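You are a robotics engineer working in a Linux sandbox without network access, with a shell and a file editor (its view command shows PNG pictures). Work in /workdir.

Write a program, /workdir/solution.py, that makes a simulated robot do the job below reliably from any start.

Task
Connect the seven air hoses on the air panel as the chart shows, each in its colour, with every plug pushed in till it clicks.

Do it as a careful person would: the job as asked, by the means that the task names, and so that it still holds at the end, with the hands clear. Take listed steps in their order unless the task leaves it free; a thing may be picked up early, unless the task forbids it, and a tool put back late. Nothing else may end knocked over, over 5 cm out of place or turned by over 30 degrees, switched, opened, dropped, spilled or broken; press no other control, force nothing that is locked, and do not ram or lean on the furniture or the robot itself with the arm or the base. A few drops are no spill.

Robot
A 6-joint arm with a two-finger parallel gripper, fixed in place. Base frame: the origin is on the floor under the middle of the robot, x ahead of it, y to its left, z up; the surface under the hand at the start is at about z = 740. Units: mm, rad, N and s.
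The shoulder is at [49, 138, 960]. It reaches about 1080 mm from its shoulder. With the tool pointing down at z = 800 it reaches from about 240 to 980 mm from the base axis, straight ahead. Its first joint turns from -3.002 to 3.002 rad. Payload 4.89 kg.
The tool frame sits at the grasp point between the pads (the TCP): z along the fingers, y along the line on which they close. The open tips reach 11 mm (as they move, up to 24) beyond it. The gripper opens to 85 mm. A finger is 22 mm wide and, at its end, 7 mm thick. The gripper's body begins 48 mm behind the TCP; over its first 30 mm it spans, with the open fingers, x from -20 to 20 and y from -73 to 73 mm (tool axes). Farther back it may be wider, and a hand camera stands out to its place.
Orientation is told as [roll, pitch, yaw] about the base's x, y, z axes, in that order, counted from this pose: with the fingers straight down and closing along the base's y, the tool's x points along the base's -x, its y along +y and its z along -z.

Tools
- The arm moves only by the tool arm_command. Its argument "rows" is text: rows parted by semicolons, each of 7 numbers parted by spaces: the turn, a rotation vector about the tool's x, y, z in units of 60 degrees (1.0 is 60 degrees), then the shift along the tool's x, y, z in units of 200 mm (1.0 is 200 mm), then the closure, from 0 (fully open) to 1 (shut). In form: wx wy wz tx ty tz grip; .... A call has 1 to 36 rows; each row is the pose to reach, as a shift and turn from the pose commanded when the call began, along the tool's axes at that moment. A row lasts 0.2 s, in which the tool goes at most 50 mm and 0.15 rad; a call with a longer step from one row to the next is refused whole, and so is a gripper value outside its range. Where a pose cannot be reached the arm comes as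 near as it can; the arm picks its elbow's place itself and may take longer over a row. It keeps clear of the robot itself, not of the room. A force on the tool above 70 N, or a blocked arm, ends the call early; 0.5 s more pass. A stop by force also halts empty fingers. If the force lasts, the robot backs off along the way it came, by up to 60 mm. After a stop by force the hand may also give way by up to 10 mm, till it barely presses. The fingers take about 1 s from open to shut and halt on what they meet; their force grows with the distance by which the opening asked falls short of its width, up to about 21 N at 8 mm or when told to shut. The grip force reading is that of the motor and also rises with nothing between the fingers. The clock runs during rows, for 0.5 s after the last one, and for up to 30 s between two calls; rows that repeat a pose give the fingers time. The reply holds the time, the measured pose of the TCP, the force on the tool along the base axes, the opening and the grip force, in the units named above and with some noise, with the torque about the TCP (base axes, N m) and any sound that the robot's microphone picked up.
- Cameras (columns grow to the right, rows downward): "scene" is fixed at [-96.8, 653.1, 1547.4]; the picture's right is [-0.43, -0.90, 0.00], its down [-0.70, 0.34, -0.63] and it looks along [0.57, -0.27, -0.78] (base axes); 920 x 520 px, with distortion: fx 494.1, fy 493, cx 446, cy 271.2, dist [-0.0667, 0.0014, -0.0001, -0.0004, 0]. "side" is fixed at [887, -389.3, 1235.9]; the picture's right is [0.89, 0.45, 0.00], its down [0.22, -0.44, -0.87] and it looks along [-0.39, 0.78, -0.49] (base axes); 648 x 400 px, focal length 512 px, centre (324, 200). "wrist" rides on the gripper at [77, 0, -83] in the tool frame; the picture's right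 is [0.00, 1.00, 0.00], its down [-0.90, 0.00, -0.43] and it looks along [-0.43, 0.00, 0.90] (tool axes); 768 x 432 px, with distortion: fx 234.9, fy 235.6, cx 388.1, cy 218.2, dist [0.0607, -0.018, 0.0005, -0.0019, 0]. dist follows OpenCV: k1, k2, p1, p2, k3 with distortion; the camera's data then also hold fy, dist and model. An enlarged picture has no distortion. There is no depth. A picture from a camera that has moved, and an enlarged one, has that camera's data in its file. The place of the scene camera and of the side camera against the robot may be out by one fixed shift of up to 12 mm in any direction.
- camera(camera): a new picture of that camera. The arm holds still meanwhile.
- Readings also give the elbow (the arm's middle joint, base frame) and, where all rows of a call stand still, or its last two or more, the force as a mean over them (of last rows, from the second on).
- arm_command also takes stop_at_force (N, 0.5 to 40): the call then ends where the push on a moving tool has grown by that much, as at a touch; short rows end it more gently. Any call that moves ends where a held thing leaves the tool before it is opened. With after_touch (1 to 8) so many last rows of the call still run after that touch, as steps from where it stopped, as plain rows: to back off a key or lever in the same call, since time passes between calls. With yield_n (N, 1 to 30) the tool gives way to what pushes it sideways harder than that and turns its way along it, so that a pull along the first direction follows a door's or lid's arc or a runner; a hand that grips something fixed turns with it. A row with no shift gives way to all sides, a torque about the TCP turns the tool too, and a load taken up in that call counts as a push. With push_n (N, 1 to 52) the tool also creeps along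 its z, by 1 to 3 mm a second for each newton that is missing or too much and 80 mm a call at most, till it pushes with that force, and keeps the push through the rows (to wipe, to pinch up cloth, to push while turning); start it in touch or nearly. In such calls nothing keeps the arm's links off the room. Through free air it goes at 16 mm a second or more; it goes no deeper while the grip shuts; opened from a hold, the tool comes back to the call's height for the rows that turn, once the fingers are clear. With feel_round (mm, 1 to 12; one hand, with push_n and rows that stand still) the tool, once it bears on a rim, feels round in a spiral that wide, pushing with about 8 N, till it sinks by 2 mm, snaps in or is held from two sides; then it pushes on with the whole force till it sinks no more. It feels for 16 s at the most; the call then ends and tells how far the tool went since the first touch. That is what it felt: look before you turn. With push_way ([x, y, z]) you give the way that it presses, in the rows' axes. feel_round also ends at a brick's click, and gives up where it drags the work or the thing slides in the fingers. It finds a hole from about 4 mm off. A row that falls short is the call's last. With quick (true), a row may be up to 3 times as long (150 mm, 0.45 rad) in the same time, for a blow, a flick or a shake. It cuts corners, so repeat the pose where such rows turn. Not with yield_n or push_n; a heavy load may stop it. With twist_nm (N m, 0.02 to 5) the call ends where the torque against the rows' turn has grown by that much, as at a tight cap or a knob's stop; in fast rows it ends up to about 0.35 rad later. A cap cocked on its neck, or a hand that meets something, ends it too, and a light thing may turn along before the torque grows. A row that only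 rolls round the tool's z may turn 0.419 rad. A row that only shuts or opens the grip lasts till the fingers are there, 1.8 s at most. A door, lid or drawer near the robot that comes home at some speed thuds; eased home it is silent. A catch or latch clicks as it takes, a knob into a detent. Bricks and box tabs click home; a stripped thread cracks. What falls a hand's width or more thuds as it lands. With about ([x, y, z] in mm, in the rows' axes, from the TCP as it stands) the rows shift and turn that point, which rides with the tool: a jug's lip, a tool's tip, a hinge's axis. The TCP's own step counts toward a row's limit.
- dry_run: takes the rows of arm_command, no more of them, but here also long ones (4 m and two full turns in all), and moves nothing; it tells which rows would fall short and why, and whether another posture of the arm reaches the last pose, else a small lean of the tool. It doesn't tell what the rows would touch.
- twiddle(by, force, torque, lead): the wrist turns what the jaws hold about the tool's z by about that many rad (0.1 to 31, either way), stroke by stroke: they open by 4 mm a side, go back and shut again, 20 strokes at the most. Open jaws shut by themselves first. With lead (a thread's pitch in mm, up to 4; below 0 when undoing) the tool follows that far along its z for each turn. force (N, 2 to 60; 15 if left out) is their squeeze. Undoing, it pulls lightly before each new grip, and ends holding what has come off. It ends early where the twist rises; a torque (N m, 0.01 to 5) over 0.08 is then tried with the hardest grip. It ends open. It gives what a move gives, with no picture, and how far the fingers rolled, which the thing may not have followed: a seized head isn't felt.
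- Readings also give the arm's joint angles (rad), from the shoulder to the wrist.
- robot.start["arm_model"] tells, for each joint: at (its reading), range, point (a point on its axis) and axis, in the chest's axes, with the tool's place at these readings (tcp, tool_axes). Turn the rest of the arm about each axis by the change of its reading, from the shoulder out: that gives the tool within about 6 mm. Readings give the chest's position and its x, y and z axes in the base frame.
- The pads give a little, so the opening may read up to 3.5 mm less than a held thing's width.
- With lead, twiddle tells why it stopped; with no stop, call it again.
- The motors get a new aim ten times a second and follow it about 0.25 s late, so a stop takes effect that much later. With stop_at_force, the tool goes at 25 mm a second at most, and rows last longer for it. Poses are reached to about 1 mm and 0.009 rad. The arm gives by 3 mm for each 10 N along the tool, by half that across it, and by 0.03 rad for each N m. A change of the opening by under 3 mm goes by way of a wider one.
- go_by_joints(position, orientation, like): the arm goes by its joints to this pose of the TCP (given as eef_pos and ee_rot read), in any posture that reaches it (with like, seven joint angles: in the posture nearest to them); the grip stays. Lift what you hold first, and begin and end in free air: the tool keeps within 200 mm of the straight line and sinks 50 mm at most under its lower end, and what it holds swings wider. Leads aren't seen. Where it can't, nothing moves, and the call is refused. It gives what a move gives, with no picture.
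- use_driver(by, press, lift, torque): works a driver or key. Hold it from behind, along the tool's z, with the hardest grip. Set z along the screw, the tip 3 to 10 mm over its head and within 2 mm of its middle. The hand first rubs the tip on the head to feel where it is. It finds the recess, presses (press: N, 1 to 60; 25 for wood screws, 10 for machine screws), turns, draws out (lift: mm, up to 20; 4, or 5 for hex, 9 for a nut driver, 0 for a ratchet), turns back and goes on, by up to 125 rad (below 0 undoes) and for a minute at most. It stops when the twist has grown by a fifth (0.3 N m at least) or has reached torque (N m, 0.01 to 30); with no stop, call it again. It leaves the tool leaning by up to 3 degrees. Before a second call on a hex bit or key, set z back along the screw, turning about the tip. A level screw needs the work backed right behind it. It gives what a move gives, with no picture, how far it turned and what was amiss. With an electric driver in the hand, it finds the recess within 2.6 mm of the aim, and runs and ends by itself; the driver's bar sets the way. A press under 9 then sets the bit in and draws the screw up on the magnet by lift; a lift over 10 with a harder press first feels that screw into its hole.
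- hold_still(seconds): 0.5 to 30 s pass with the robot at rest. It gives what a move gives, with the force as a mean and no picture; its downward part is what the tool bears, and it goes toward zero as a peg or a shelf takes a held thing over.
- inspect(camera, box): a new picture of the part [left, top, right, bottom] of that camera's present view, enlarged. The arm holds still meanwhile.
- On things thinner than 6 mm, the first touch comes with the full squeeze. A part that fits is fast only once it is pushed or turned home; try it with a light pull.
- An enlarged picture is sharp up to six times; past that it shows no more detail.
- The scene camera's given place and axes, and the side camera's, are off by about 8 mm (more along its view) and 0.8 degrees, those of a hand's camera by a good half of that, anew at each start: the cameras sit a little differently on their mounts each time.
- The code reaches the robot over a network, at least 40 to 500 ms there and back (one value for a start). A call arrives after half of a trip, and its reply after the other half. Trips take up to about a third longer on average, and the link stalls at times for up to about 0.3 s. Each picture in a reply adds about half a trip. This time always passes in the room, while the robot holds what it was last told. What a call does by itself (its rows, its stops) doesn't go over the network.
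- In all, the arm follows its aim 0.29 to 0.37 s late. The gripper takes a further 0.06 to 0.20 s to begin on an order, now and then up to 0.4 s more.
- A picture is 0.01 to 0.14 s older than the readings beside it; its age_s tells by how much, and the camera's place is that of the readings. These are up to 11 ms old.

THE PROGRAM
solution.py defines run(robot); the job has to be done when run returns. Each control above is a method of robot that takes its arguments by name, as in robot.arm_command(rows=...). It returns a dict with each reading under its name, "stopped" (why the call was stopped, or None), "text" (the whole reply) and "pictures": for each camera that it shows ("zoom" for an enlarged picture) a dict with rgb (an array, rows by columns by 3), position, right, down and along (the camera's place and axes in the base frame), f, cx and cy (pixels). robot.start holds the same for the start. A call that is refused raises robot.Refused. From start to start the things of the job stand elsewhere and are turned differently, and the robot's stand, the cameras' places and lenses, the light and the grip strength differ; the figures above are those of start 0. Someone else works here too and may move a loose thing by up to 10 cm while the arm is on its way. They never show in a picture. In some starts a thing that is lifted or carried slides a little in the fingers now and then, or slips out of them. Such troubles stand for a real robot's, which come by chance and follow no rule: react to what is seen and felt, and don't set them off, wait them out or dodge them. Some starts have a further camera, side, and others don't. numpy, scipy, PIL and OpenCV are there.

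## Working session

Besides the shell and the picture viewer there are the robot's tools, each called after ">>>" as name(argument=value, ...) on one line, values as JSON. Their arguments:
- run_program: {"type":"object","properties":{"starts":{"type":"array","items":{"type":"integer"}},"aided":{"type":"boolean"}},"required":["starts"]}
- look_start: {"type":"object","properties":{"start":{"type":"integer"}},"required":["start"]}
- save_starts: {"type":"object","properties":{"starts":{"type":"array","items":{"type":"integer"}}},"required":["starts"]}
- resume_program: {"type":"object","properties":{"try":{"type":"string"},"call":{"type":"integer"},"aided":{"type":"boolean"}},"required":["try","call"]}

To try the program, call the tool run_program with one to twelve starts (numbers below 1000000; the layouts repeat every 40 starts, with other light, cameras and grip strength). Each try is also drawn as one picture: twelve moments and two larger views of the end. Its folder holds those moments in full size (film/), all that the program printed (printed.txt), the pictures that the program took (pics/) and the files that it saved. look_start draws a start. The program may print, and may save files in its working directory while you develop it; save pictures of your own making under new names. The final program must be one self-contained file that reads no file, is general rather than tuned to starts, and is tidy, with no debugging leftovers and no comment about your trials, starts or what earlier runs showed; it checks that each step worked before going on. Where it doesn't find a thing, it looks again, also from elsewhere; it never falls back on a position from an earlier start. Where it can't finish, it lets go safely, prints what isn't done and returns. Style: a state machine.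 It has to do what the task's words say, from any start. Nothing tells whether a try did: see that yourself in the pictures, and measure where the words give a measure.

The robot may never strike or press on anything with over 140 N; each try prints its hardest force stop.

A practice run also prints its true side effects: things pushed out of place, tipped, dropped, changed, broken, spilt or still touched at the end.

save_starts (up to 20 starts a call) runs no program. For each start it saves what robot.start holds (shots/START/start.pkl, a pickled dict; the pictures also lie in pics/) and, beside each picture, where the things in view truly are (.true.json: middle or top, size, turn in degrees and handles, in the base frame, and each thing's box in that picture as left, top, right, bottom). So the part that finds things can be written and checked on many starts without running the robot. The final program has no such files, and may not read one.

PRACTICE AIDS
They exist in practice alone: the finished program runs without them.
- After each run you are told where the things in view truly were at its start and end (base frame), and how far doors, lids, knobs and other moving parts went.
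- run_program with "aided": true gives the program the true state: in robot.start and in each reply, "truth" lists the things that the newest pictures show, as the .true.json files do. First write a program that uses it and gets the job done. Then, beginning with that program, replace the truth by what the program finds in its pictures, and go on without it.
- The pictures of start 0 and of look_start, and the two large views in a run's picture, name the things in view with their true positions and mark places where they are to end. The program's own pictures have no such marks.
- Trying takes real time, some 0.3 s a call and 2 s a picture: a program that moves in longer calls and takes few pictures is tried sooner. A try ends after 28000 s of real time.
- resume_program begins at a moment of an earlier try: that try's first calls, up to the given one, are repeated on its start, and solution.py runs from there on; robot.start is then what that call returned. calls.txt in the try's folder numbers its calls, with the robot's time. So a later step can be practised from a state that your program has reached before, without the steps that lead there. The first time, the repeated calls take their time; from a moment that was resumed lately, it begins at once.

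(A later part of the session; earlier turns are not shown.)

View /workdir/view/a.jpg

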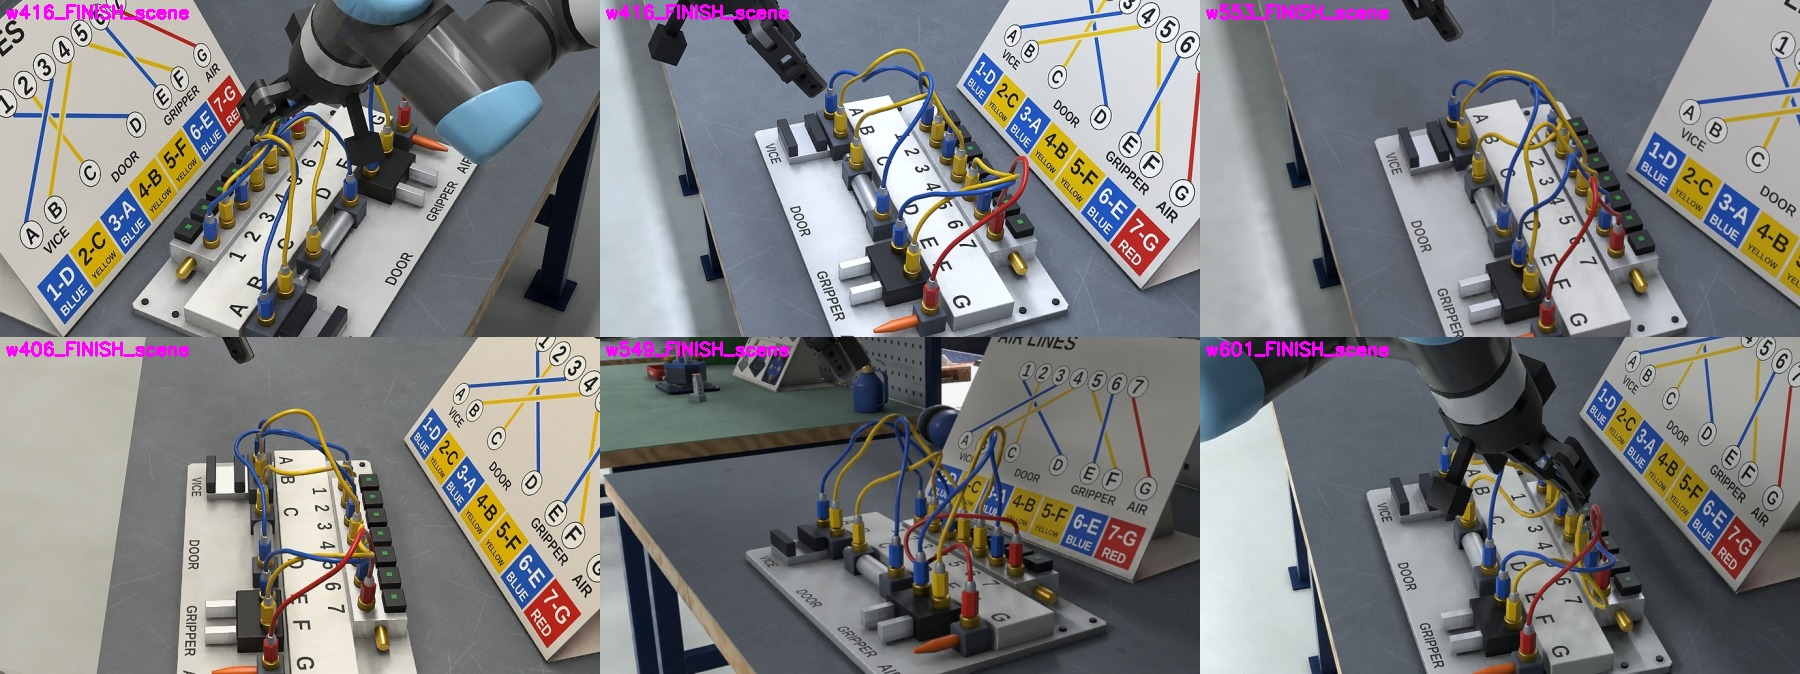

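```bash
cd /workdir && wc -l src/*.py && ls dev runs | head -100 && cat src/g_job.py
```

```text
  192 src/a_geom.py
  108 src/b_panel.py
  205 src/c_arm.py
  263 src/d_plugs.py
   91 src/e_room.py
  274 src/f_plan.py
  454 src/g_job.py
 1587 total
dev:
X0.pkl
_sol.py
base.py
build.py
calib.py
calls.py
charts.pkl
detset.py
ed.py
hook.py
lay.py
lg.py
lg.sh
lib.py
m2.py
mk.py
mod.py
montage.py
panels.pkl
pk.py
plugs_true.pkl
py
reh.py
reh.sh
state.py
t.py
t_cal.py
t_cal2.py
t_det.py
t_panel.py
tile.py
tr.py
tri0.py
why.py
x_cal.py
x_dry.py
x_run.py

runs:
003_start0
004_start0
005_start0
006_start0
007_start0
008_start0
008_start24
008_start28
008_start35
008_start8
008_start9
009_start0
009_start9
010_start0
010_start24
010_start28
010_start35
011_start0
012_start0
012_start24
012_start28
012_start35
013_start35
014_start0
014_start35
015_start0
016_start0
017_start35
018_start0
018_start35
019_start49
019_start56
019_start64
019_start69
020_start64
021_start104
021_start41
021_start43
021_start45
021_start62
021_start63
021_start68
021_start77


# ------------------------------------------------------------------ the job

# Where a loose hose is laid out, along u, to be taken up anew.
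LAY_BYS = [(-290, -130), (-290, -50), (-250, -220), (-100, -245)]
SAFE_SPOTS = [(-300, -60), (-310, -120), (300, -70), (310, -120)]
# Parts of the bench to search: u, v and radius.
ZONES = [(-320, -50, 240), (300, -70, 230), (0, -150, 220), (-330, 170, 200), (330, 130, 200),
         (-540, -80, 220), (500, -100, 200)]
# Views that calibrate the hand camera: target (u, v), distance, bearing and zenith in degrees.
CALIBRATION_VIEWS = [((0, -70), 330, -90, 15), ((0, -70), 300, -90, 45), ((-30, -60), 260, -170, 40),
                     ((-70, -60), 190, -130, 18), ((70, -60), 190, -70, 25), ((30, -60), 260, -30, 35)]
# Where to try a plug that meets a socket's rim: toward the hand and to its side.
POKES = [(0, 0), (2, 0), (-2, 0), (1, 1.7), (-1, -1.7), (-1, 1.7), (1, -1.7), (4, 0), (-4, 0), (6, 0), (-6, 0)]
# Views of the seated plugs: bearing and zenith in degrees.
CHECK_VIEWS = [(-90, 48), (-125, 45), (-55, 45), (-90, 62)]
TRIES_PER_PLUG, ROUNDS = 8, 3


class State(Enum):
    FIND_PANEL = auto()
    CALIBRATE = auto()
    READ_CHART = auto()
    NEXT_HOSE = auto()
    SEARCH = auto()
    SIGHT = auto()
    GRASP = auto()
    MOVE_HOSE = auto()
    CARRY = auto()
    INSERT = auto()
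    RELEASE = auto()
    NOTE_END = auto()
    CHECK = auto()
    RECOVER = auto()
    LET_GO = auto()
    FINISH = auto()
    DONE = auto()


class Setback(Exception):
    """A step didn't work."""


class Job:
    """The state machine. Each state is the method of its name and returns the next state."""

    def __init__(self, robot):
        self.arm = Arm(robot)
        self.room = self.planner = None
        self.waiting = []
        self.link = self.expected = self.seen = self.hold = self.side = None
        self.bad_places = []
        self.setbacks, self.failed, self.rounds = 0, None, 0

    def run(self, state=State.FIND_PANEL):
        while state is not State.DONE:
            state = self.step(state)

    def step(self, state):
        try:
            return getattr(self, state.name.lower())()
        except (Setback, self.arm.robot.Refused) as trouble:
            print(f"{state.name}: {trouble}")
            self.setbacks, self.failed = self.setbacks + 1, state
            return State.RECOVER

    # ---- helpers

    @property
    def tether(self):
        """The socket that the hose in work is plugged into at one end only, or None."""
        seated = self.room.seated(self.link)
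        return seated[0] if len(seated) == 1 else None

    @property
    def target(self):
        return self.link.letter if self.link.number in self.room.plugged else self.link.number

    @property
    def bearing(self):
        """Where to look from: from the front, and from elsewhere after each setback."""
        return np.radians(-90 + (0, 0, 35, -35, 65, -65)[self.setbacks % 6])

    def on_panel(self, u, v):
        """The point of the panel or the bench at (u, v)."""
        point = self.room.panel.apply([u, v, 0])
        return np.r_[point[:2], self.room.surface(point)[0]]

    def go(self, *poses, **options):
        if not self.arm.move(*poses, **options):
            raise Setback("the arm was stopped on its way")
        if self.hold and self.arm.gap < 10:
            raise Setback("the plug slipped out of the fingers")

    def travel(self, goal, gap=None, dangling=False, speed=220.0, rest=1):
        widest = max(self.arm.gap, gap or 0)
        route = self.planner.route(goal, widest, self.hold, dangling)
        if route is None:
            raise Setback("there is no clear way")
        self.go(*route, gap=gap, speed=speed, rest=rest)

    def view_from(self, target, distance, zenith, bearing=-np.pi / 2):
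        """Brings the hand camera to see the target. False if the arm can't get there."""
        for pose in itertools.islice(self.planner.viewpoints(target, distance, zenith, bearing), 3):
            route = self.planner.route(pose, self.arm.gap)
            if route is not None:
                self.go(*route, rest=1)
                if self.arm.gap < FULL_GAP - 5:
                    self.arm.grip(FULL_GAP)
                return True
        return False

    def picture_of(self, middle, radius):
        return self.arm.picture([middle + heading(a) * radius for a in np.arange(8) * np.pi / 4], 10)

    def shunned(self, place):
        """How often the hand has failed to take a plug here."""
        return sum(np.linalg.norm(place - bad) < 35 for bad in self.bad_places)

    def best_grasp(self, seen):
        """A grasp that suits the socket, else one that at least lets the plug be moved, or None."""
        grasp = self.planner.grasp(seen, self.planner.plugging_slants(self.target))
        if grasp is None and (grasp := self.planner.grasp(seen, MOVING_SLANTS)):
            grasp.plugs_in = False
        return grasp

    def candidates(self, view):
        """The loose plugs in the picture that can belong to the hose in work."""
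        found = loose_plugs(view, self.link.colour, self.room)
        for other in self.room.half_joined():
            if other is not self.link and other.colour == self.link.colour:
                reach = np.linalg.norm(self.link.free - other.free) / 2 if self.tether else 80
                found = [seen for seen in found if np.linalg.norm(seen.plug.p - other.free) > reach]
        if self.tether:
            return [seen for seen in found if not seen.paired
                    and np.linalg.norm(seen.plug.p - self.room.outlet(self.tether)) < HOSE_LENGTH + 10]
        return found

    # ---- states

    def find_panel(self):
        score, panel = max((find_panel(view) for view in self.arm.first_views.values()), key=lambda f: f[0])
        self.room = Room(panel)
        self.planner = Planner(self.arm, self.room)
        self.view_from(panel.apply([0, -20, 40]), 450, 0.3)
        view = self.arm.picture()
        score, self.room.panel = refind_panel(view, panel, 70, 6)
        bar = self.room.panel.apply(grid(np.arange(-180, 180, 5), np.arange(-58, -42, 3), 35))
        white = np.median(view.sample(view.rgb, bar).reshape(-1, 3), axis=0) + 1
        self.arm.gains = view.gains = (white.mean() / white).astype(np.float32)
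        view.cache.clear()
        self.room.chart = find_chart(view, self.room.panel)
        return State.CALIBRATE

    def calibrate(self):
        """Measures the sockets from several sides; that places both the panel and the hand camera."""
        room, sightings, errors = self.room, [], []
        for (u, v), distance, bearing, zenith in CALIBRATION_VIEWS:
            if not self.view_from(room.panel.apply([u, v, 42]), distance, np.radians(zenith), np.radians(bearing)):
                continue
            view = self.arm.picture([room.socket(name) for name in SOCKETS], 25)
            if not sightings:
                room.panel = refind_panel(view, room.panel, 20, 3)[1]
            pixels = {name: measure_socket(view, room.socket(name), 9) for name in SOCKETS}
            sightings += [(view, name, pixel) for name, pixel in pixels.items() if pixel is not None]
            if len(sightings) >= 5:
                room.panel, self.arm.mount, errors = fit_panel(sightings, room.panel, self.arm.mount)
        if len(errors) < 25 or np.median(errors) > 0.6:
            raise Setback("the sockets were not measured well enough")
        return State.READ_CHART

    def read_chart(self):
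        room = self.room
        for distance, zenith, bearing in ((430, 45, -90), (380, 55, -110), (380, 35, -70), (520, 40, -90)):
            middle = chart_face(room.chart).apply([0, 120, 0]) if room.chart else room.panel.apply([50, 200, 110])
            if not self.view_from(middle, distance, np.radians(zenith), np.radians(bearing)):
                continue
            view = self.arm.picture(middle, 210)
            chart = find_chart(view, room.panel)
            room.chart = chart or room.chart
            links = chart and read_links(view, chart)
            if links:
                room.links, self.waiting = links, work_order(links, room.plugged)
                return State.NEXT_HOSE
        raise Setback("the chart could not be read")

    def next_hose(self):
        if self.arm.popped or not self.waiting:
            return State.CHECK
        self.link, self.setbacks = self.waiting.pop(0), 0
        self.room.rebuild()
        if self.tether:
            self.expected = self.link.free
            return State.SIGHT
        return State.SEARCH

    def search(self):
        if self.setbacks >= TRIES_PER_PLUG or self.arm.popped:
            return State.NEXT_HOSE
        zones = ZONES
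        if self.tether:
            zones = sorted((zone for zone in zones if np.hypot(*(zone[:2] - SOCKETS[self.tether][:2])) < zone[2] + 260),
                           key=lambda zone: np.linalg.norm(self.on_panel(*zone[:2]) - self.expected))
        options = []
        for zone in zones:
            middle = self.on_panel(*zone[:2])
            if not self.view_from(middle, 390, 0.3 + 0.15 * (self.setbacks % 3), self.bearing):
                continue
            for seen in self.candidates(self.picture_of(middle, zone[2])):
                if grasp := self.best_grasp(seen):
                    options.append((grasp.cost + 20 * (not grasp.plugs_in) + 12 * self.shunned(seen.plug.p)
                                    + np.linalg.norm(seen.plug.p - middle) / 20, len(options), seen.plug.p))
            if options and min(options)[0] < 45:
                break
        if not options:
            raise Setback(f"no {self.link.colour} plug was found that the hand can take")
        self.expected = min(options)[2]
        return State.SIGHT

    def sight(self):
        """A close look, from the side, at where the plug should be."""
        found = self.view_from(self.expected, 250, np.radians(42), self.bearing) and self.candidates(
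            self.picture_of(self.expected, 110))
        if not found:
            raise Setback("the plug is not where it was expected")
        self.seen = min(found, key=lambda seen: np.linalg.norm(seen.plug.p - self.expected))
        self.link.free = self.seen.plug.p
        return State.GRASP

    def grasp(self):
        arm, seen = self.arm, self.seen
        self.expected = seen.plug.p
        self.bad_places.append(seen.plug.p)
        self.room.rebuild(in_work=self.link)
        grasp = self.best_grasp(seen)
        for _ in range(2):
            if grasp is None:
                break
            self.travel(grasp.stand_off(), gap=grasp.gap)
            seen = locate_plug(self.seen, arm.picture(seen.plug.p, 55), self.link.colour, self.room)
            if seen is None:
                raise Setback("the plug is no longer where it was seen")
            grasp = self.best_grasp(seen)
            if grasp and turn_between(grasp.pose, arm.aim) < 0.35:
                break
        if grasp is None:
            raise Setback("the hand can't get at the plug")
        if turn_between(grasp.pose, arm.aim) >= 0.35:
            self.travel(grasp.stand_off(), gap=grasp.gap)
        self.go(grasp.stand_off(25), gap=grasp.gap, speed=100)
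        shift = arm.home_in(grasp.pose, -grasp.pose.R[:, 2], (12, 4), UP * FINGER_TIP)
        if shift is None:
            raise Setback("the hand met something on its way to the plug")
        self.go(grasp.pose.shifted(shift), speed=20)
        arm.grip(0)
        if not 11.5 < arm.gap < 18:
            raise Setback("the fingers missed the plug")
        self.bad_places.pop()
        held = arm.pose.seeing(seen.plug)
        self.hold = Hold(Pose(held.p * [1, 0, 1], axes_from(held.R[:, 2] * [1, 0, 1], -UP)), self.tether)
        self.side = self.planner.lean(self.hold, self.target)[1] if grasp.plugs_in else None
        return State.MOVE_HOSE if self.side is None else State.CARRY

    def lift(self):
        poses = self.planner.lifting(self.hold)
        if poses is None:
            raise Setback("there is no room to lift the hose")
        self.go(*poses, speed=130)

    def lay_out(self, path):
        self.travel(path[0], dangling=True, speed=150, rest=6)
        print("   hover", self.arm.robot.n + 1); self.arm.picture(self.hold.dangling_tip(self.arm.pose), 130)  # DEV
        self.go(*path[1:], speed=100)

    def move_hose(self):
        """Lays the plug down where the hand can take it anew, the way a socket needs."""
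        arm, hold = self.arm, self.hold
        place, path = self.free_spot()
        if hold.tether:
            self.go(arm.aim.shifted(UP * 30), speed=60)
            self.travel(path[0], speed=120)
        else:
            self.lift()
            self.lay_out(path)
        arm.move(path[-1].shifted(-UP * 24), speed=25, stop_at_force=8)
        self.open_hand(30)
        self.expected = self.link.free = place
        return State.SIGHT

    def free_spot(self):
        """A place to lay the held plug down, and the poses that lead to 25 mm above it."""
        hold, panel, options = self.hold, self.room.panel, []
        spots = [SOCKETS[hold.tether][:2] + heading(np.radians(a))[:2] * radius for a in range(-50, -151, -10)
                 for radius in (165, 235)] if hold.tether else LAY_BYS
        for k, spot in enumerate(spots):
            place = self.on_panel(*spot)
            nose = unit(level(place - self.room.socket(hold.tether))) if hold.tether else panel.R[:, 0]
            above = hold.tool_pose(place + UP * (BODY_RADIUS + 25), nose, UP)
            solid, soft = self.planner.clearance(above.shifted(-UP * 24), 30)
            under = self.room.surface(place + np.outer(range(-22, 27, 8), nose))
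            if solid < -1 or np.ptp(under) > 1 or spot[1] < BENCH_FRONT + 40:
                continue
            cost = 3 * max(0.0, 30 - soft) + 80 * self.shunned(place)
            if hold.tether:
                options.append((cost + np.linalg.norm(place - self.expected) / 10, k, place, [above]))
                continue
            for tilt in (0.0, 0.4, 0.7):
                path = self.planner.laying(hold, place - nose * 270, above, panel.R[:, 0] * tilt)
                if self.arm.kinematics.links(path[0], 25) is not None and np.isfinite(
                        self.planner.path_cost(path, self.arm.gap, hold)):
                    options.append((cost + 5 * tilt + k, k, place, path))
                    break
        if not options:
            raise Setback("there is no place to lay the plug down")
        return min(options)[2:]

    def carry(self):
        above = self.hold.tool_pose(self.room.socket(self.target) + UP * (NOSE_TIP + 14), -UP, self.side)
        if self.tether:
            self.go(self.arm.aim.shifted(UP * 30), speed=60)
            self.travel(above.shifted(UP * 12), speed=120)
        else:
            self.lift()
            self.link.free = self.expected = self.planner.landing(self.link)
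            tail_forward = unit(np.cross(UP, self.expected - self.room.socket(self.target)))
            paths = [self.planner.laying(self.hold, self.expected, above, tail_forward * tilt)
                     for tilt in np.radians([50, 43, 35, 25, 0])]
            self.lay_out(next((path for path in paths if self.planner.reaches(path)), paths[0]))
        return State.INSERT

    def insert(self):
        """Tries the plug at the socket's middle, then round it, till it goes in and clicks."""
        mouth, heights = self.room.socket(self.target), [13, 6, 2.5]
        for toward, aside in POKES:
            spot = mouth + self.side * toward + np.cross(UP, self.side) * aside
            touch = self.hold.tool_pose(spot + UP * NOSE_TIP, -UP, self.side)
            sunk = self.press(touch, heights)
            if self.arm.clicked:
                return State.RELEASE
            self.go(touch.shifted(UP * max(4, 3 - sunk)), speed=40)
            if sunk > 15:
                break
            if toward == aside == 0 and 2 < abs(sunk) < 8:
                mouth = mouth - UP * (sunk - 1)
            heights = [5, 2.5]
        raise Setback("the plug didn't find the socket")

    def press(self, touch, heights):
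        """Lowers the plug by way of the heights to `touch` and on, till it clicks or sticks.

        Returns how far past `touch` it got.
        """
        arm, tip = self.arm, on_axis(self.hold.plug, [NOSE_TIP])[0]
        heights, shift, arm.clicked = [*heights, -4], np.zeros(3), False
        while True:
            height = heights.pop(0)
            self.go(touch.shifted(shift + UP * height), speed=55 if height > 0 else 20, rest=2 * (height < 3))
            error = touch.apply(tip) - arm.pose.apply(tip)
            sunk, push = error[2], arm.force[2]
            print("   press", height, np.round(self.room.panel.local(arm.pose.apply(tip)) - SOCKETS[self.target], 1), arm.force, arm.clicked)  # DEV
            if arm.clicked or push > (7 if sunk < 3 else 18) or sunk > 19 or height < -35:
                return sunk
            if height > 0 and push < 3:
                shift += error + UP * height
            if not heights:
                heights = [height - (4 if sunk > 2.2 and push < 12 else 2.5)]

    def open_hand(self, gap):
        """Lets go and backs off."""
        arm, self.hold = self.arm, None
        arm.grip(gap)
        if not arm.move(arm.aim.shifted(-arm.aim.R[:, 2] * RETREAT), speed=90):
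            arm.move(arm.aim.shifted(UP * 40), speed=60)

    def release(self):
        self.room.plugged.add(self.target)
        self.room.rebuild()
        self.arm.move(self.arm.pose, speed=30)
        self.open_hand(24)
        return State.NOTE_END if self.tether and self.waiting[:1] != [self.link] else State.NEXT_HOSE

    def note_end(self):
        """Looks where the free plug has come to lie, to know it later among the others."""
        self.sight()
        return State.NEXT_HOSE

    def check(self):
        """Looks at the plugs that should be in, and takes up again whatever isn't done."""
        room, self.arm.popped = self.room, False
        doubtful = {name: link for link in room.links for name in room.seated(link)}
        looks = 0
        for bearing, zenith in CHECK_VIEWS:
            if not doubtful:
                break
            middle = np.mean([room.socket(name) for name in doubtful], axis=0)
            if self.view_from(middle, 330, np.radians(zenith), np.radians(bearing)):
                view, looks = self.arm.picture([room.socket(name) + UP * BODY_HALF for name in doubtful], 30), looks + 1
                for name, link in list(doubtful.items()):
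                    shown, proud = seated_plug(view, link.colour, room.socket(name))
                    print("   check", name, round(shown, 2), proud and round(proud, 1))  # DEV
                    if shown > 0.6:
                        del doubtful[name]
        for name, link in doubtful.items() if looks else ():
            print(f"The {link.colour} plug has come out of socket {name}")
            room.plugged.remove(name)
            link.free = room.socket(name)
        room.rebuild()
        self.rounds += not self.waiting
        self.waiting = work_order(room.links, room.plugged)
        return State.NEXT_HOSE if self.waiting and self.rounds <= ROUNDS else State.FINISH

    def recover(self):
        """Frees the hand, then tries again, or goes on to the next hose."""
        if self.link is None:
            return State.FIND_PANEL if self.setbacks < 4 else State.FINISH
        if self.failed is State.NOTE_END:
            return State.NEXT_HOSE
        if self.hold and self.arm.gap > 10:
            return State.LET_GO if self.failed is State.MOVE_HOSE else State.MOVE_HOSE
        if self.failed not in (State.SEARCH, State.SIGHT):
            self.open_hand(max(self.arm.gap, 28))
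        return State.SEARCH

    def let_go(self):
        """Lowers the plug onto the bench, well away from its edge if the arm can get there."""
        arm, hold = self.arm, self.hold
        plug = arm.aim.carrying(hold.plug)
        if not hold.tether and plug.p[2] > self.room.panel.p[2] + 100:
            for spot in sorted(SAFE_SPOTS, key=lambda spot: np.linalg.norm(self.on_panel(*spot) - plug.p)):
                above = hold.tool_pose(self.on_panel(*spot) + UP * 120, self.room.panel.R[:, 1], UP)
                route = self.planner.route(above, arm.gap, hold)
                if route and arm.move(*route, speed=100):
                    break
        plug = arm.aim.carrying(hold.plug)
        drop = min(plug.p[2] - self.room.surface(plug.p)[0], self.planner.clearance(arm.aim, arm.gap)[0] + 10)
        arm.move(arm.aim.shifted(-UP * max(drop, 0)), speed=25, stop_at_force=6)
        self.open_hand(30)
        self.expected = plug.p
        return State.SEARCH

    def finish(self):
        for link in self.room.links:
            if len(self.room.seated(link)) < 2:
                print(f"Not done: {link.colour} hose {link.number}-{link.letter}")
        if not self.room.links:
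            print("Not done: any hose; the panel or its chart could not be made out")
        elif not self.view_from(self.on_panel(0, -70), 420, 0.3):
            self.arm.move(self.arm.aim.shifted(UP * 80))
        return State.DONE


def run(robot):
    Job(robot).run()
```

```bash
cd /workdir && cat src/a_geom.py src/c_arm.py
```

```text
"""Connects the seven air hoses of the air panel as its chart shows.

Lengths are in mm, angles in rad, forces in N. The panel's frame has its origin on the bench
under socket 4, u along the numbered row (1 to 7), v toward the chart and z up.
"""
import itertools
from dataclasses import dataclass
from enum import Enum, auto
from functools import lru_cache

import cv2
import numpy as np
from scipy.optimize import least_squares
from scipy.spatial import cKDTree
from scipy.spatial.transform import Rotation

# ------------------------------------------------------------------ the things of the job

BENCH_Z = 740.0
NUMBERS, LETTERS = "1234567", "ABCDEFG"
COLOURS = ("blue", "yellow", "red")
SOCKETS = {name: np.array([34.0 * (i - 3), 0.0, 49.3]) for i, name in enumerate(NUMBERS)}
SOCKETS.update({name: np.array([u, -106.0, 45.3])
                for name, u in zip(LETTERS, (-168.0, -126.0, -62.0, 30.0, 86.0, 124.0, 176.0))})
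BORE_RADIUS, RING_RADIUS = 4.8, 9.5
PLATE_TOP, BENCH_FRONT = 10.0, -290.0
# Solid parts of the panel: u from, u to, v from, v to, height, brightness seen from above.
PANEL_PARTS = (
    (-200, 200, -200, 48, PLATE_TOP, 0.8), (-192, 192, -85, -18, 35, 1.0),
    (-148, 148, 0, 18, 32, 0.7), (-123, 123, -15, 42, 39, 0.8), (-116, 116, 17, 42, 52, 0.15),
    (-184, -110, -122, -90, 36, 0.25), (-178, -116, -180, -122, 36, 0.45),
    (-96, 44, -120, -92, 36, 0.55), (-76, -48, -120, -92, 36, 0.25), (16, 44, -120, -92, 36, 0.25),
    (71, 139, -140, -90, 36, 0.15), (80, 130, -178, -140, 30, 0.8),
    (163, 189, -119, -93, 36, 0.25), (169, 183, -168, -119, 30, 0.55))
# Brass silencers and the orange nozzle, which look much like plugs.
LOOKALIKES = [(u, 9, 23) for u in (-142, -130, 130, 142)] + [(176, v, 23) for v in (-126, -140, -154)]

# A plug: a coloured hexagonal body between a steel nose and a steel ferrule, measured along its axis.
BODY_HALF, BODY_RADIUS, NOSE_TIP, FERRULE_END = 12.0, 7.0, 25.0, 22.0
PLUG_CORNERS = np.array([[radius * np.cos(a), radius * np.sin(a), side * along] for side in (-1, 1)
                         for radius, along in ((7.9, 11.1), (7.2, 11.8)) for a in np.radians(range(30, 390, 60))])
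PLUG_ENDS = np.array([(16, 4.3), (19, 4.3), (22, 4.3), (-18, 5.8), (-22, 4.5), (-26, 4), (-31, 4)], float)
HOSE_LENGTH = 300.0
# The chart: a leaning board with a row of colour tiles and lines between two rows of nodes.
CHART_LEAN, CHART_HALF_WIDTH, CHART_HEIGHT, CHART_DEPTH = np.radians(30), 212.0, 303.0, 230.0
TILE_MIDDLES, TILE_HALF, TILE_ROW = 58.0 * np.arange(-3, 4), 27.0, 36.0
NUMBER_ROW, LETTER_ROW = 218.0, 124.0

UP = np.array([0.0, 0.0, 1.0])
TOOL_DOWN = np.diag([-1.0, 1.0, -1.0])


# ------------------------------------------------------------------ geometry

def unit(v):
    v = np.asarray(v, float)
    return v / np.maximum(np.linalg.norm(v, axis=-1, keepdims=True), 1e-12)


def turn(axis, angle):
    return Rotation.from_rotvec(np.asarray(axis, float) * angle).as_matrix()


def heading(angle):
    return np.array([np.cos(angle), np.sin(angle), 0.0])


def level(v):
    return np.asarray(v, float) * [1, 1, 0]


def azimuth(v):
    return float(np.arctan2(v[1], v[0]))


def wrap(angle):
    return (angle + np.pi) % (2 * np.pi) - np.pi


def angle_between(a, b):
    return float(np.arccos(np.clip(unit(a) @ unit(b), -1, 1)))


def axes_from(z, x):
    """Right-handed axes with this z, and x as near to the given one as can be."""
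    z = unit(z)
    x = unit(x - z * (x @ z))
    return np.array([x, np.cross(z, x), z]).T


@dataclass
class Pose:
    p: np.ndarray
    R: np.ndarray

    def apply(self, points):
        return np.asarray(points, float) @ self.R.T + self.p

    def local(self, points):
        return (np.asarray(points, float) - self.p) @ self.R

    def shifted(self, by):
        return Pose(self.p + by, self.R)

    def carrying(self, other):
        return Pose(self.apply(other.p), self.R @ other.R)

    def seeing(self, other):
        return Pose(self.local(other.p), self.R.T @ other.R)

    @property
    def yaw(self):
        return azimuth(self.R[:, 0])


def upright(x, y, z, yaw):
    return Pose(np.array([x, y, z], float), turn(UP, yaw))


# ------------------------------------------------------------------ pictures

class View:
    """A picture with its camera; `mount` corrects the camera's place and axes."""

    def __init__(self, picture, mount=None, gains=None):
        self.rgb = np.ascontiguousarray(picture["rgb"][..., :3])
        self.given = Pose(np.array(picture["position"], float),
                          axes_from(np.array(picture["along"], float), np.array(picture["right"], float)))
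        self.focal = np.array([picture["f"], picture.get("fy", picture["f"])], float)
        self.centre = np.array([picture["cx"], picture["cy"]], float)
        self.dist = np.array(picture.get("dist", np.zeros(5)), float)
        self.size = np.array(self.rgb.shape[1::-1])
        self.gains = np.ones(3, np.float32) if gains is None else gains
        self.cache = {}
        self.remount(np.zeros(6) if mount is None else mount)

    def remount(self, mount):
        self.pose = Pose(self.given.apply(mount[:3]), self.given.R @ turn(mount[3:6], 1.0))

    def project(self, points):
        """Pixels of the points; those behind or far beside the camera land outside the picture."""
        d = self.pose.local(points)
        depth = np.maximum(d[..., 2], 1e-3)
        x, y = d[..., 0] / depth, d[..., 1] / depth
        r2 = x * x + y * y
        if self.dist.any():
            k1, k2, p1, p2, _ = self.dist
            r = np.minimum(r2, 3.6)
            gain = 1 + k1 * r + k2 * r * r
            x, y = (x * gain + (2 * p1 * x * y + p2 * (r + 2 * x * x)) * (r2 < 3.6),
                    y * gain + (2 * p2 * x * y + p1 * (r + 2 * y * y)) * (r2 < 3.6))
        return np.clip(np.stack([x, y], -1) * self.focal + self.centre, -3e4, 3e4)

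    def rays(self, pixels):
        q = (np.asarray(pixels, float).reshape(-1, 2) - self.centre) / self.focal
        if self.dist.any():
            q = cv2.undistortPoints(q[:, None], np.eye(3), self.dist)[:, 0]
        return unit(np.c_[q, np.ones(len(q))]) @ self.pose.R.T

    def inside(self, pixels, margin=0):
        return np.all((pixels >= margin) & (pixels <= self.size - 1 - margin), axis=-1)

    def pixels_per_mm(self, point):
        return self.focal[0] / max(self.pose.local(point)[2], 1.0)

    def sample(self, image, points):
        return read_pixels(image, self.project(points))

    def balanced(self):
        if "balanced" not in self.cache:
            self.cache["balanced"] = self.rgb.astype(np.float32) * self.gains
        return self.cache["balanced"]


def read_pixels(image, pixels):
    """The image's values at fractional pixels of any array shape; zero outside."""
    flat = np.asarray(pixels, np.float32).reshape(-1, 2)
    padded = np.zeros((-(-max(len(flat), 1) // 1024) * 1024, 2), np.float32)
    padded[:len(flat)] = flat
    values = cv2.remap(image, padded.reshape(-1, 1024, 2), None, cv2.INTER_LINEAR)
    return values.reshape(len(padded), -1)[:len(flat)].reshape(np.shape(pixels)[:-1] + image.shape[2:])


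def grid(xs, ys, z):
    gx, gy = np.meshgrid(xs, ys)
    return np.stack([gx, gy, np.full(gx.shape, float(z))], -1)


def brassiness(rgb):
    r, g, b = np.moveaxis(rgb, -1, 0)
    return (np.minimum(r, 1.25 * g) - b) / (np.maximum(r, b) + 25)


# ------------------------------------------------------------------ the arm

FULL_GAP = 85.0
FINGER_TIP, FINGER_HALF_WIDTH = 24.0, 11.0


class Kinematics:
    """Joint angles and link places of the arm, elbow up, from the robot's own model."""

    def __init__(self, start):
        model = start["arm_model"]
        point, self.limits = np.array(model["point"]), np.array(model["range"])[[1, 3, 4, 6]]
        radial, across = heading(model["at"][0]), np.array(model["axis"][1])
        self.base = np.array(start["chest position"]) + point[0]

        def in_plane(v):
            return float(np.hypot(v @ radial, v[2]))

        self.upper, self.fore = in_plane(point[3] - point[1]), in_plane(point[4] - point[3])
        self.offset = float((point[5] - point[0]) @ across)
        last, tcp = point[6] - point[5], np.array(model["tcp"]) - point[5]
        tool_z = np.array(model["axis"][6])
        self.link = float(np.linalg.norm(last - tool_z * (last @ tool_z)))
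        self.tool = float(tcp @ tool_z)

    def wrist(self, p, z):
        """The wrist's middle, the arm plane's radial and normal, and the wrist link's direction."""
        middle = p - z * self.tool
        out = middle - self.base
        radial = heading(azimuth(out) - np.arcsin(min(1.0, self.offset / np.hypot(*out[:2]))))
        across = np.array([-radial[1], radial[0], 0.0])
        return middle, radial, across, unit(np.cross(z, across))

    def roll(self, pose):
        """The last joint's angle."""
        link = self.wrist(pose.p, pose.R[:, 2])[3]
        return float(np.arctan2(link @ pose.R[:, 1], -link @ pose.R[:, 0]))

    def rolled(self, p, z, roll):
        """The pose at p with this tool z and this angle of the last joint."""
        return Pose(p, axes_from(z, -self.wrist(p, z)[3]) @ turn(UP, roll))

    def links(self, pose, spare=12.0):
        """Spheres (x, y, z, radius) round the wrist and forearm, or None if out of reach."""
        middle, radial, across, link = self.wrist(pose.p, pose.R[:, 2])
        second = middle - link * self.link
        first = second - across * self.offset
        out, rise = (first - self.base) @ radial, first[2] - self.base[2]
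        span = np.hypot(out, rise)
        if not 190 < span < self.upper + self.fore - spare or out < 100 or abs(pose.R[:, 2] @ across) > 0.92:
            return None
        bend = np.arccos((span ** 2 - self.upper ** 2 - self.fore ** 2) / (2 * self.upper * self.fore))
        lift = np.arctan2(out, rise) - np.arctan2(self.fore * np.sin(bend), self.upper + self.fore * np.cos(bend))
        pitch = lift + bend - np.arctan2(-link[2], link @ radial)
        angles = np.array([lift, bend, wrap(pitch - 1.8) + 1.8, self.roll(pose)])
        meets_body = lift < -0.38 + 0.22 * max(0.0, azimuth(radial) - 0.45)
        if meets_body or np.any(angles < self.limits[:, 0] + 0.05) or np.any(angles > self.limits[:, 1] - 0.05):
            return None
        elbow = self.base + self.upper * (radial * np.sin(lift) + UP * np.cos(lift))
        places = [middle, middle - pose.R[:, 2] * 25, second, second - link * 20, (first + second) / 2, first,
                  0.75 * first + 0.25 * elbow, (first + elbow) / 2]
        return np.c_[places, [48, 48, 48, 48, 45, 56, 45, 45]]


@lru_cache(maxsize=None)
def hand_spheres(gap):
    """Spheres (x, y, z, radius) in the tool frame that cover the hand; fingertips first."""
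    half, drop = gap / 2, 13 * (gap / FULL_GAP) ** 3
    spheres = [(x, side * (half + 3.5), 20.5 - drop, 3.5) for side in (-1, 1) for x in (-8, -3, 3, 8)]
    spheres += [(x, side * (half + y), FINGER_TIP - drop, 0) for side in (-1, 1) for y in (0, 7)
                for x in (-FINGER_HALF_WIDTH, FINGER_HALF_WIDTH)]
    for side in (-1, 1):
        spheres += [(x, side * (half + 6.5), z - drop, 6.5) for x in (-5, 5) for z in (11, 3, -5, -13)]
        for k in (0, 1 / 3, 2 / 3, 1):
            for x in (-9, 9):
                spheres.append((x, side * ((half + 7) * (1 - k) + 13 * k), -24 - drop * (1 - k) - 50 * k, 9))
                spheres.append((x, side * ((half + 27) * (1 - k) + (54 + half / 5) * k), -26 - 42 * k, 9))
        spheres += [(0, side * 12, -67, 19), (0, side * 28, -85, 19), (-43, side * 7, -96, 17),
                    (-43, side * 7, -110, 17)]
    spheres += [(*heading(a)[:2] * 24, -116, 16) for a in np.arange(0, 6.2, np.pi / 4)]
    spheres += [(0, 0, z, 41) for z in (-140, -165, -190, -215)]
    return np.array(spheres + [(54, 0, -114, 11), (81, 0, -101, 20)], float)


class Arm:
    """Moves the tool along paths of poses and takes pictures."""

    def __init__(self, robot):
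        self.robot, self.kinematics = robot, Kinematics(robot.start)
        self.clicked = self.popped = False
        self.take(robot.start)
        self.aim, self.closure = self.pose, 1 - min(1.0, self.gap / FULL_GAP)
        self.first_views = {name: View(picture) for name, picture in robot.start["pictures"].items()}
        self.lens = self.pose.seeing(self.first_views["wrist"].given)
        self.mount, self.gains = np.zeros(6), None

    def take(self, reply):
        self.reply = reply
        self.pose = Pose(np.array(reply["eef_pos"], float),
                         Rotation.from_euler("xyz", reply["ee_rot"]).as_matrix() @ TOOL_DOWN)
        self.gap = float(reply["finger_gap"])
        self.force = np.array(reply.get("mean force", reply["wrist_force"]), float)
        heard = " ".join(line for line in reply["text"].splitlines() if line.startswith("heard"))
        self.clicked |= "snap" in heard or "click" in heard
        self.popped |= "pop" in heard

    def send(self, poses, gap=None, **options):
        """One call with a row for each pose. True unless something stopped it."""
        if gap is not None:
            self.closure = max(0.0, 1 - gap / FULL_GAP)
        rows = [[*Rotation.from_matrix(self.aim.R.T @ pose.R).as_rotvec() / (np.pi / 3),
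                 *self.aim.local(pose.p) / 200, self.closure] for pose in poses]
        self.take(self.robot.arm_command(rows="; ".join(" ".join(f"{v:.5f}" for v in row) for row in rows),
                                         **options))
        stopped = bool(self.reply["stopped"]) or "out of reach" in self.reply["text"]
        resting = len(poses) > 1 and poses[-1] is poses[-2] and np.linalg.norm(self.force) < 2
        astray = np.linalg.norm(self.pose.p - poses[-1].p) > 5 or turn_between(self.pose, poses[-1]) > 0.03
        self.aim = self.pose if stopped or resting and astray else poses[-1]
        return not stopped

    def between(self, a, b, share):
        """A pose on the way from a to b that keeps the last joint inside its range."""
        za, zb = a.R[:, 2], b.R[:, 2]
        z = turn(unit(np.cross(za, zb)), angle_between(za, zb) * share) @ za
        roll = self.kinematics.roll(a) * (1 - share) + self.kinematics.roll(b) * share
        return self.kinematics.rolled(a.p + (b.p - a.p) * share, z, roll)

    def trace(self, poses, step, swing):
        """The path through the poses, cut into pieces of at most `step` mm and `swing` rad."""
        path = [poses[0]]
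        for a, b in zip(poses, poses[1:]):
            count = max(1, int(np.ceil(max(np.linalg.norm(b.p - a.p) / step, turn_between(a, b) / swing,
                                           abs(self.kinematics.roll(b) - self.kinematics.roll(a)) / swing))))
            path += [self.between(a, b, k / count) for k in range(1, count + 1)]
        return path

    def move(self, *poses, speed=220.0, gap=None, rest=0, **options):
        """Goes through the poses, easing in and out. True unless something stopped it."""
        step, swing = speed * 0.2, min(0.135, 0.03 + speed / 1500)
        path = self.trace([self.aim, *poses], step / 6, swing / 6)
        done = np.cumsum([0] + [max(np.linalg.norm(b.p - a.p) / step, turn_between(a, b) / swing)
                                for a, b in zip(path, path[1:])])
        ramp = 2 if speed > 60 else 0
        count = max(1, int(np.ceil(done[-1] + min(ramp, done[-1]))))
        pace = np.minimum(np.minimum(np.arange(1, count + 1), np.arange(count, 0, -1)) / (ramp + 1), 1)
        rows = []
        for at in np.interp(np.cumsum(pace) / pace.sum() * done[-1], done, np.arange(len(path)))[:-1]:
            k = min(int(at), len(path) - 2)
            rows.append(self.between(path[k], path[k + 1], at - k))
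        rows += [poses[-1]] * (1 + rest)
        return all(self.send(rows[k:k + 36], gap, **options) for k in range(0, len(rows), 36))

    def home_in(self, goal, way_back, distances, point):
        """Closes in on the goal in stages, making good the error of a point that rides with the tool.

        Returns the shift that makes the error good, or None if the tool met something.
        """
        shift = np.zeros(3)
        for distance in distances:
            stage = goal.shifted(way_back * distance)
            if not self.move(stage.shifted(shift), speed=55) or np.linalg.norm(self.force) > 6:
                return None
            shift += stage.apply(point) - self.pose.apply(point)
        return shift

    def grip(self, gap):
        self.send([self.aim] * 2, gap)

    def camera_view(self, pose):
        """What the hand camera would cover with the tool at this pose (no pixels)."""
        view = View.__new__(View)
        view.__dict__.update(self.first_views["wrist"].__dict__, given=pose.carrying(self.lens), cache={})
        view.remount(self.mount)
        return view

    def looking_at(self, target, distance, bearing, zenith, raised=0.2):
        """The tool pose that puts the camera `distance` from the target, toward `bearing` and
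        `zenith` off the vertical, with the target `raised` rad above the picture's middle."""
        side = np.cross(UP, heading(bearing))
        lens = axes_from(turn(side, zenith + raised) @ -UP, -side)
        place = target + turn(side, zenith) @ UP * distance
        R = lens @ self.lens.R.T
        return Pose(place - R @ self.lens.p, R)

    def picture(self, points=None, margin=0.0):
        """A hand camera picture, enlarged on the points if there are any."""
        if points is None:
            return self.hand_view(self.robot.camera(camera="wrist")["pictures"]["wrist"])
        view, points = self.camera_view(self.pose), np.reshape(points, (-1, 3))
        pixels, pad = view.project(points), margin * view.pixels_per_mm(points.mean(0))
        low, high = np.clip(pixels.min(0) - pad, 0, view.size), np.clip(pixels.max(0) + pad, 0, view.size)
        half = view.size / 2 * np.clip(((high - low) / view.size).max(), 1 / 6, 0.9)
        middle = np.clip((low + high) / 2, half, view.size - half)
        box = [int(round(v)) for v in (*(middle - half), *(middle + half))]
        return self.hand_view(self.robot.inspect(camera="wrist", box=box)["pictures"]["zoom"])

    def hand_view(self, picture):
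        """Places the camera by the tool's own reading, so that eye and hand share one frame."""
        return View({**picture, "position": self.pose.apply(self.lens.p)}, self.mount, self.gains)


def turn_between(a, b):
    return float(np.arccos(np.clip(((a.R * b.R).sum() - 1) / 2, -1, 1)))
```

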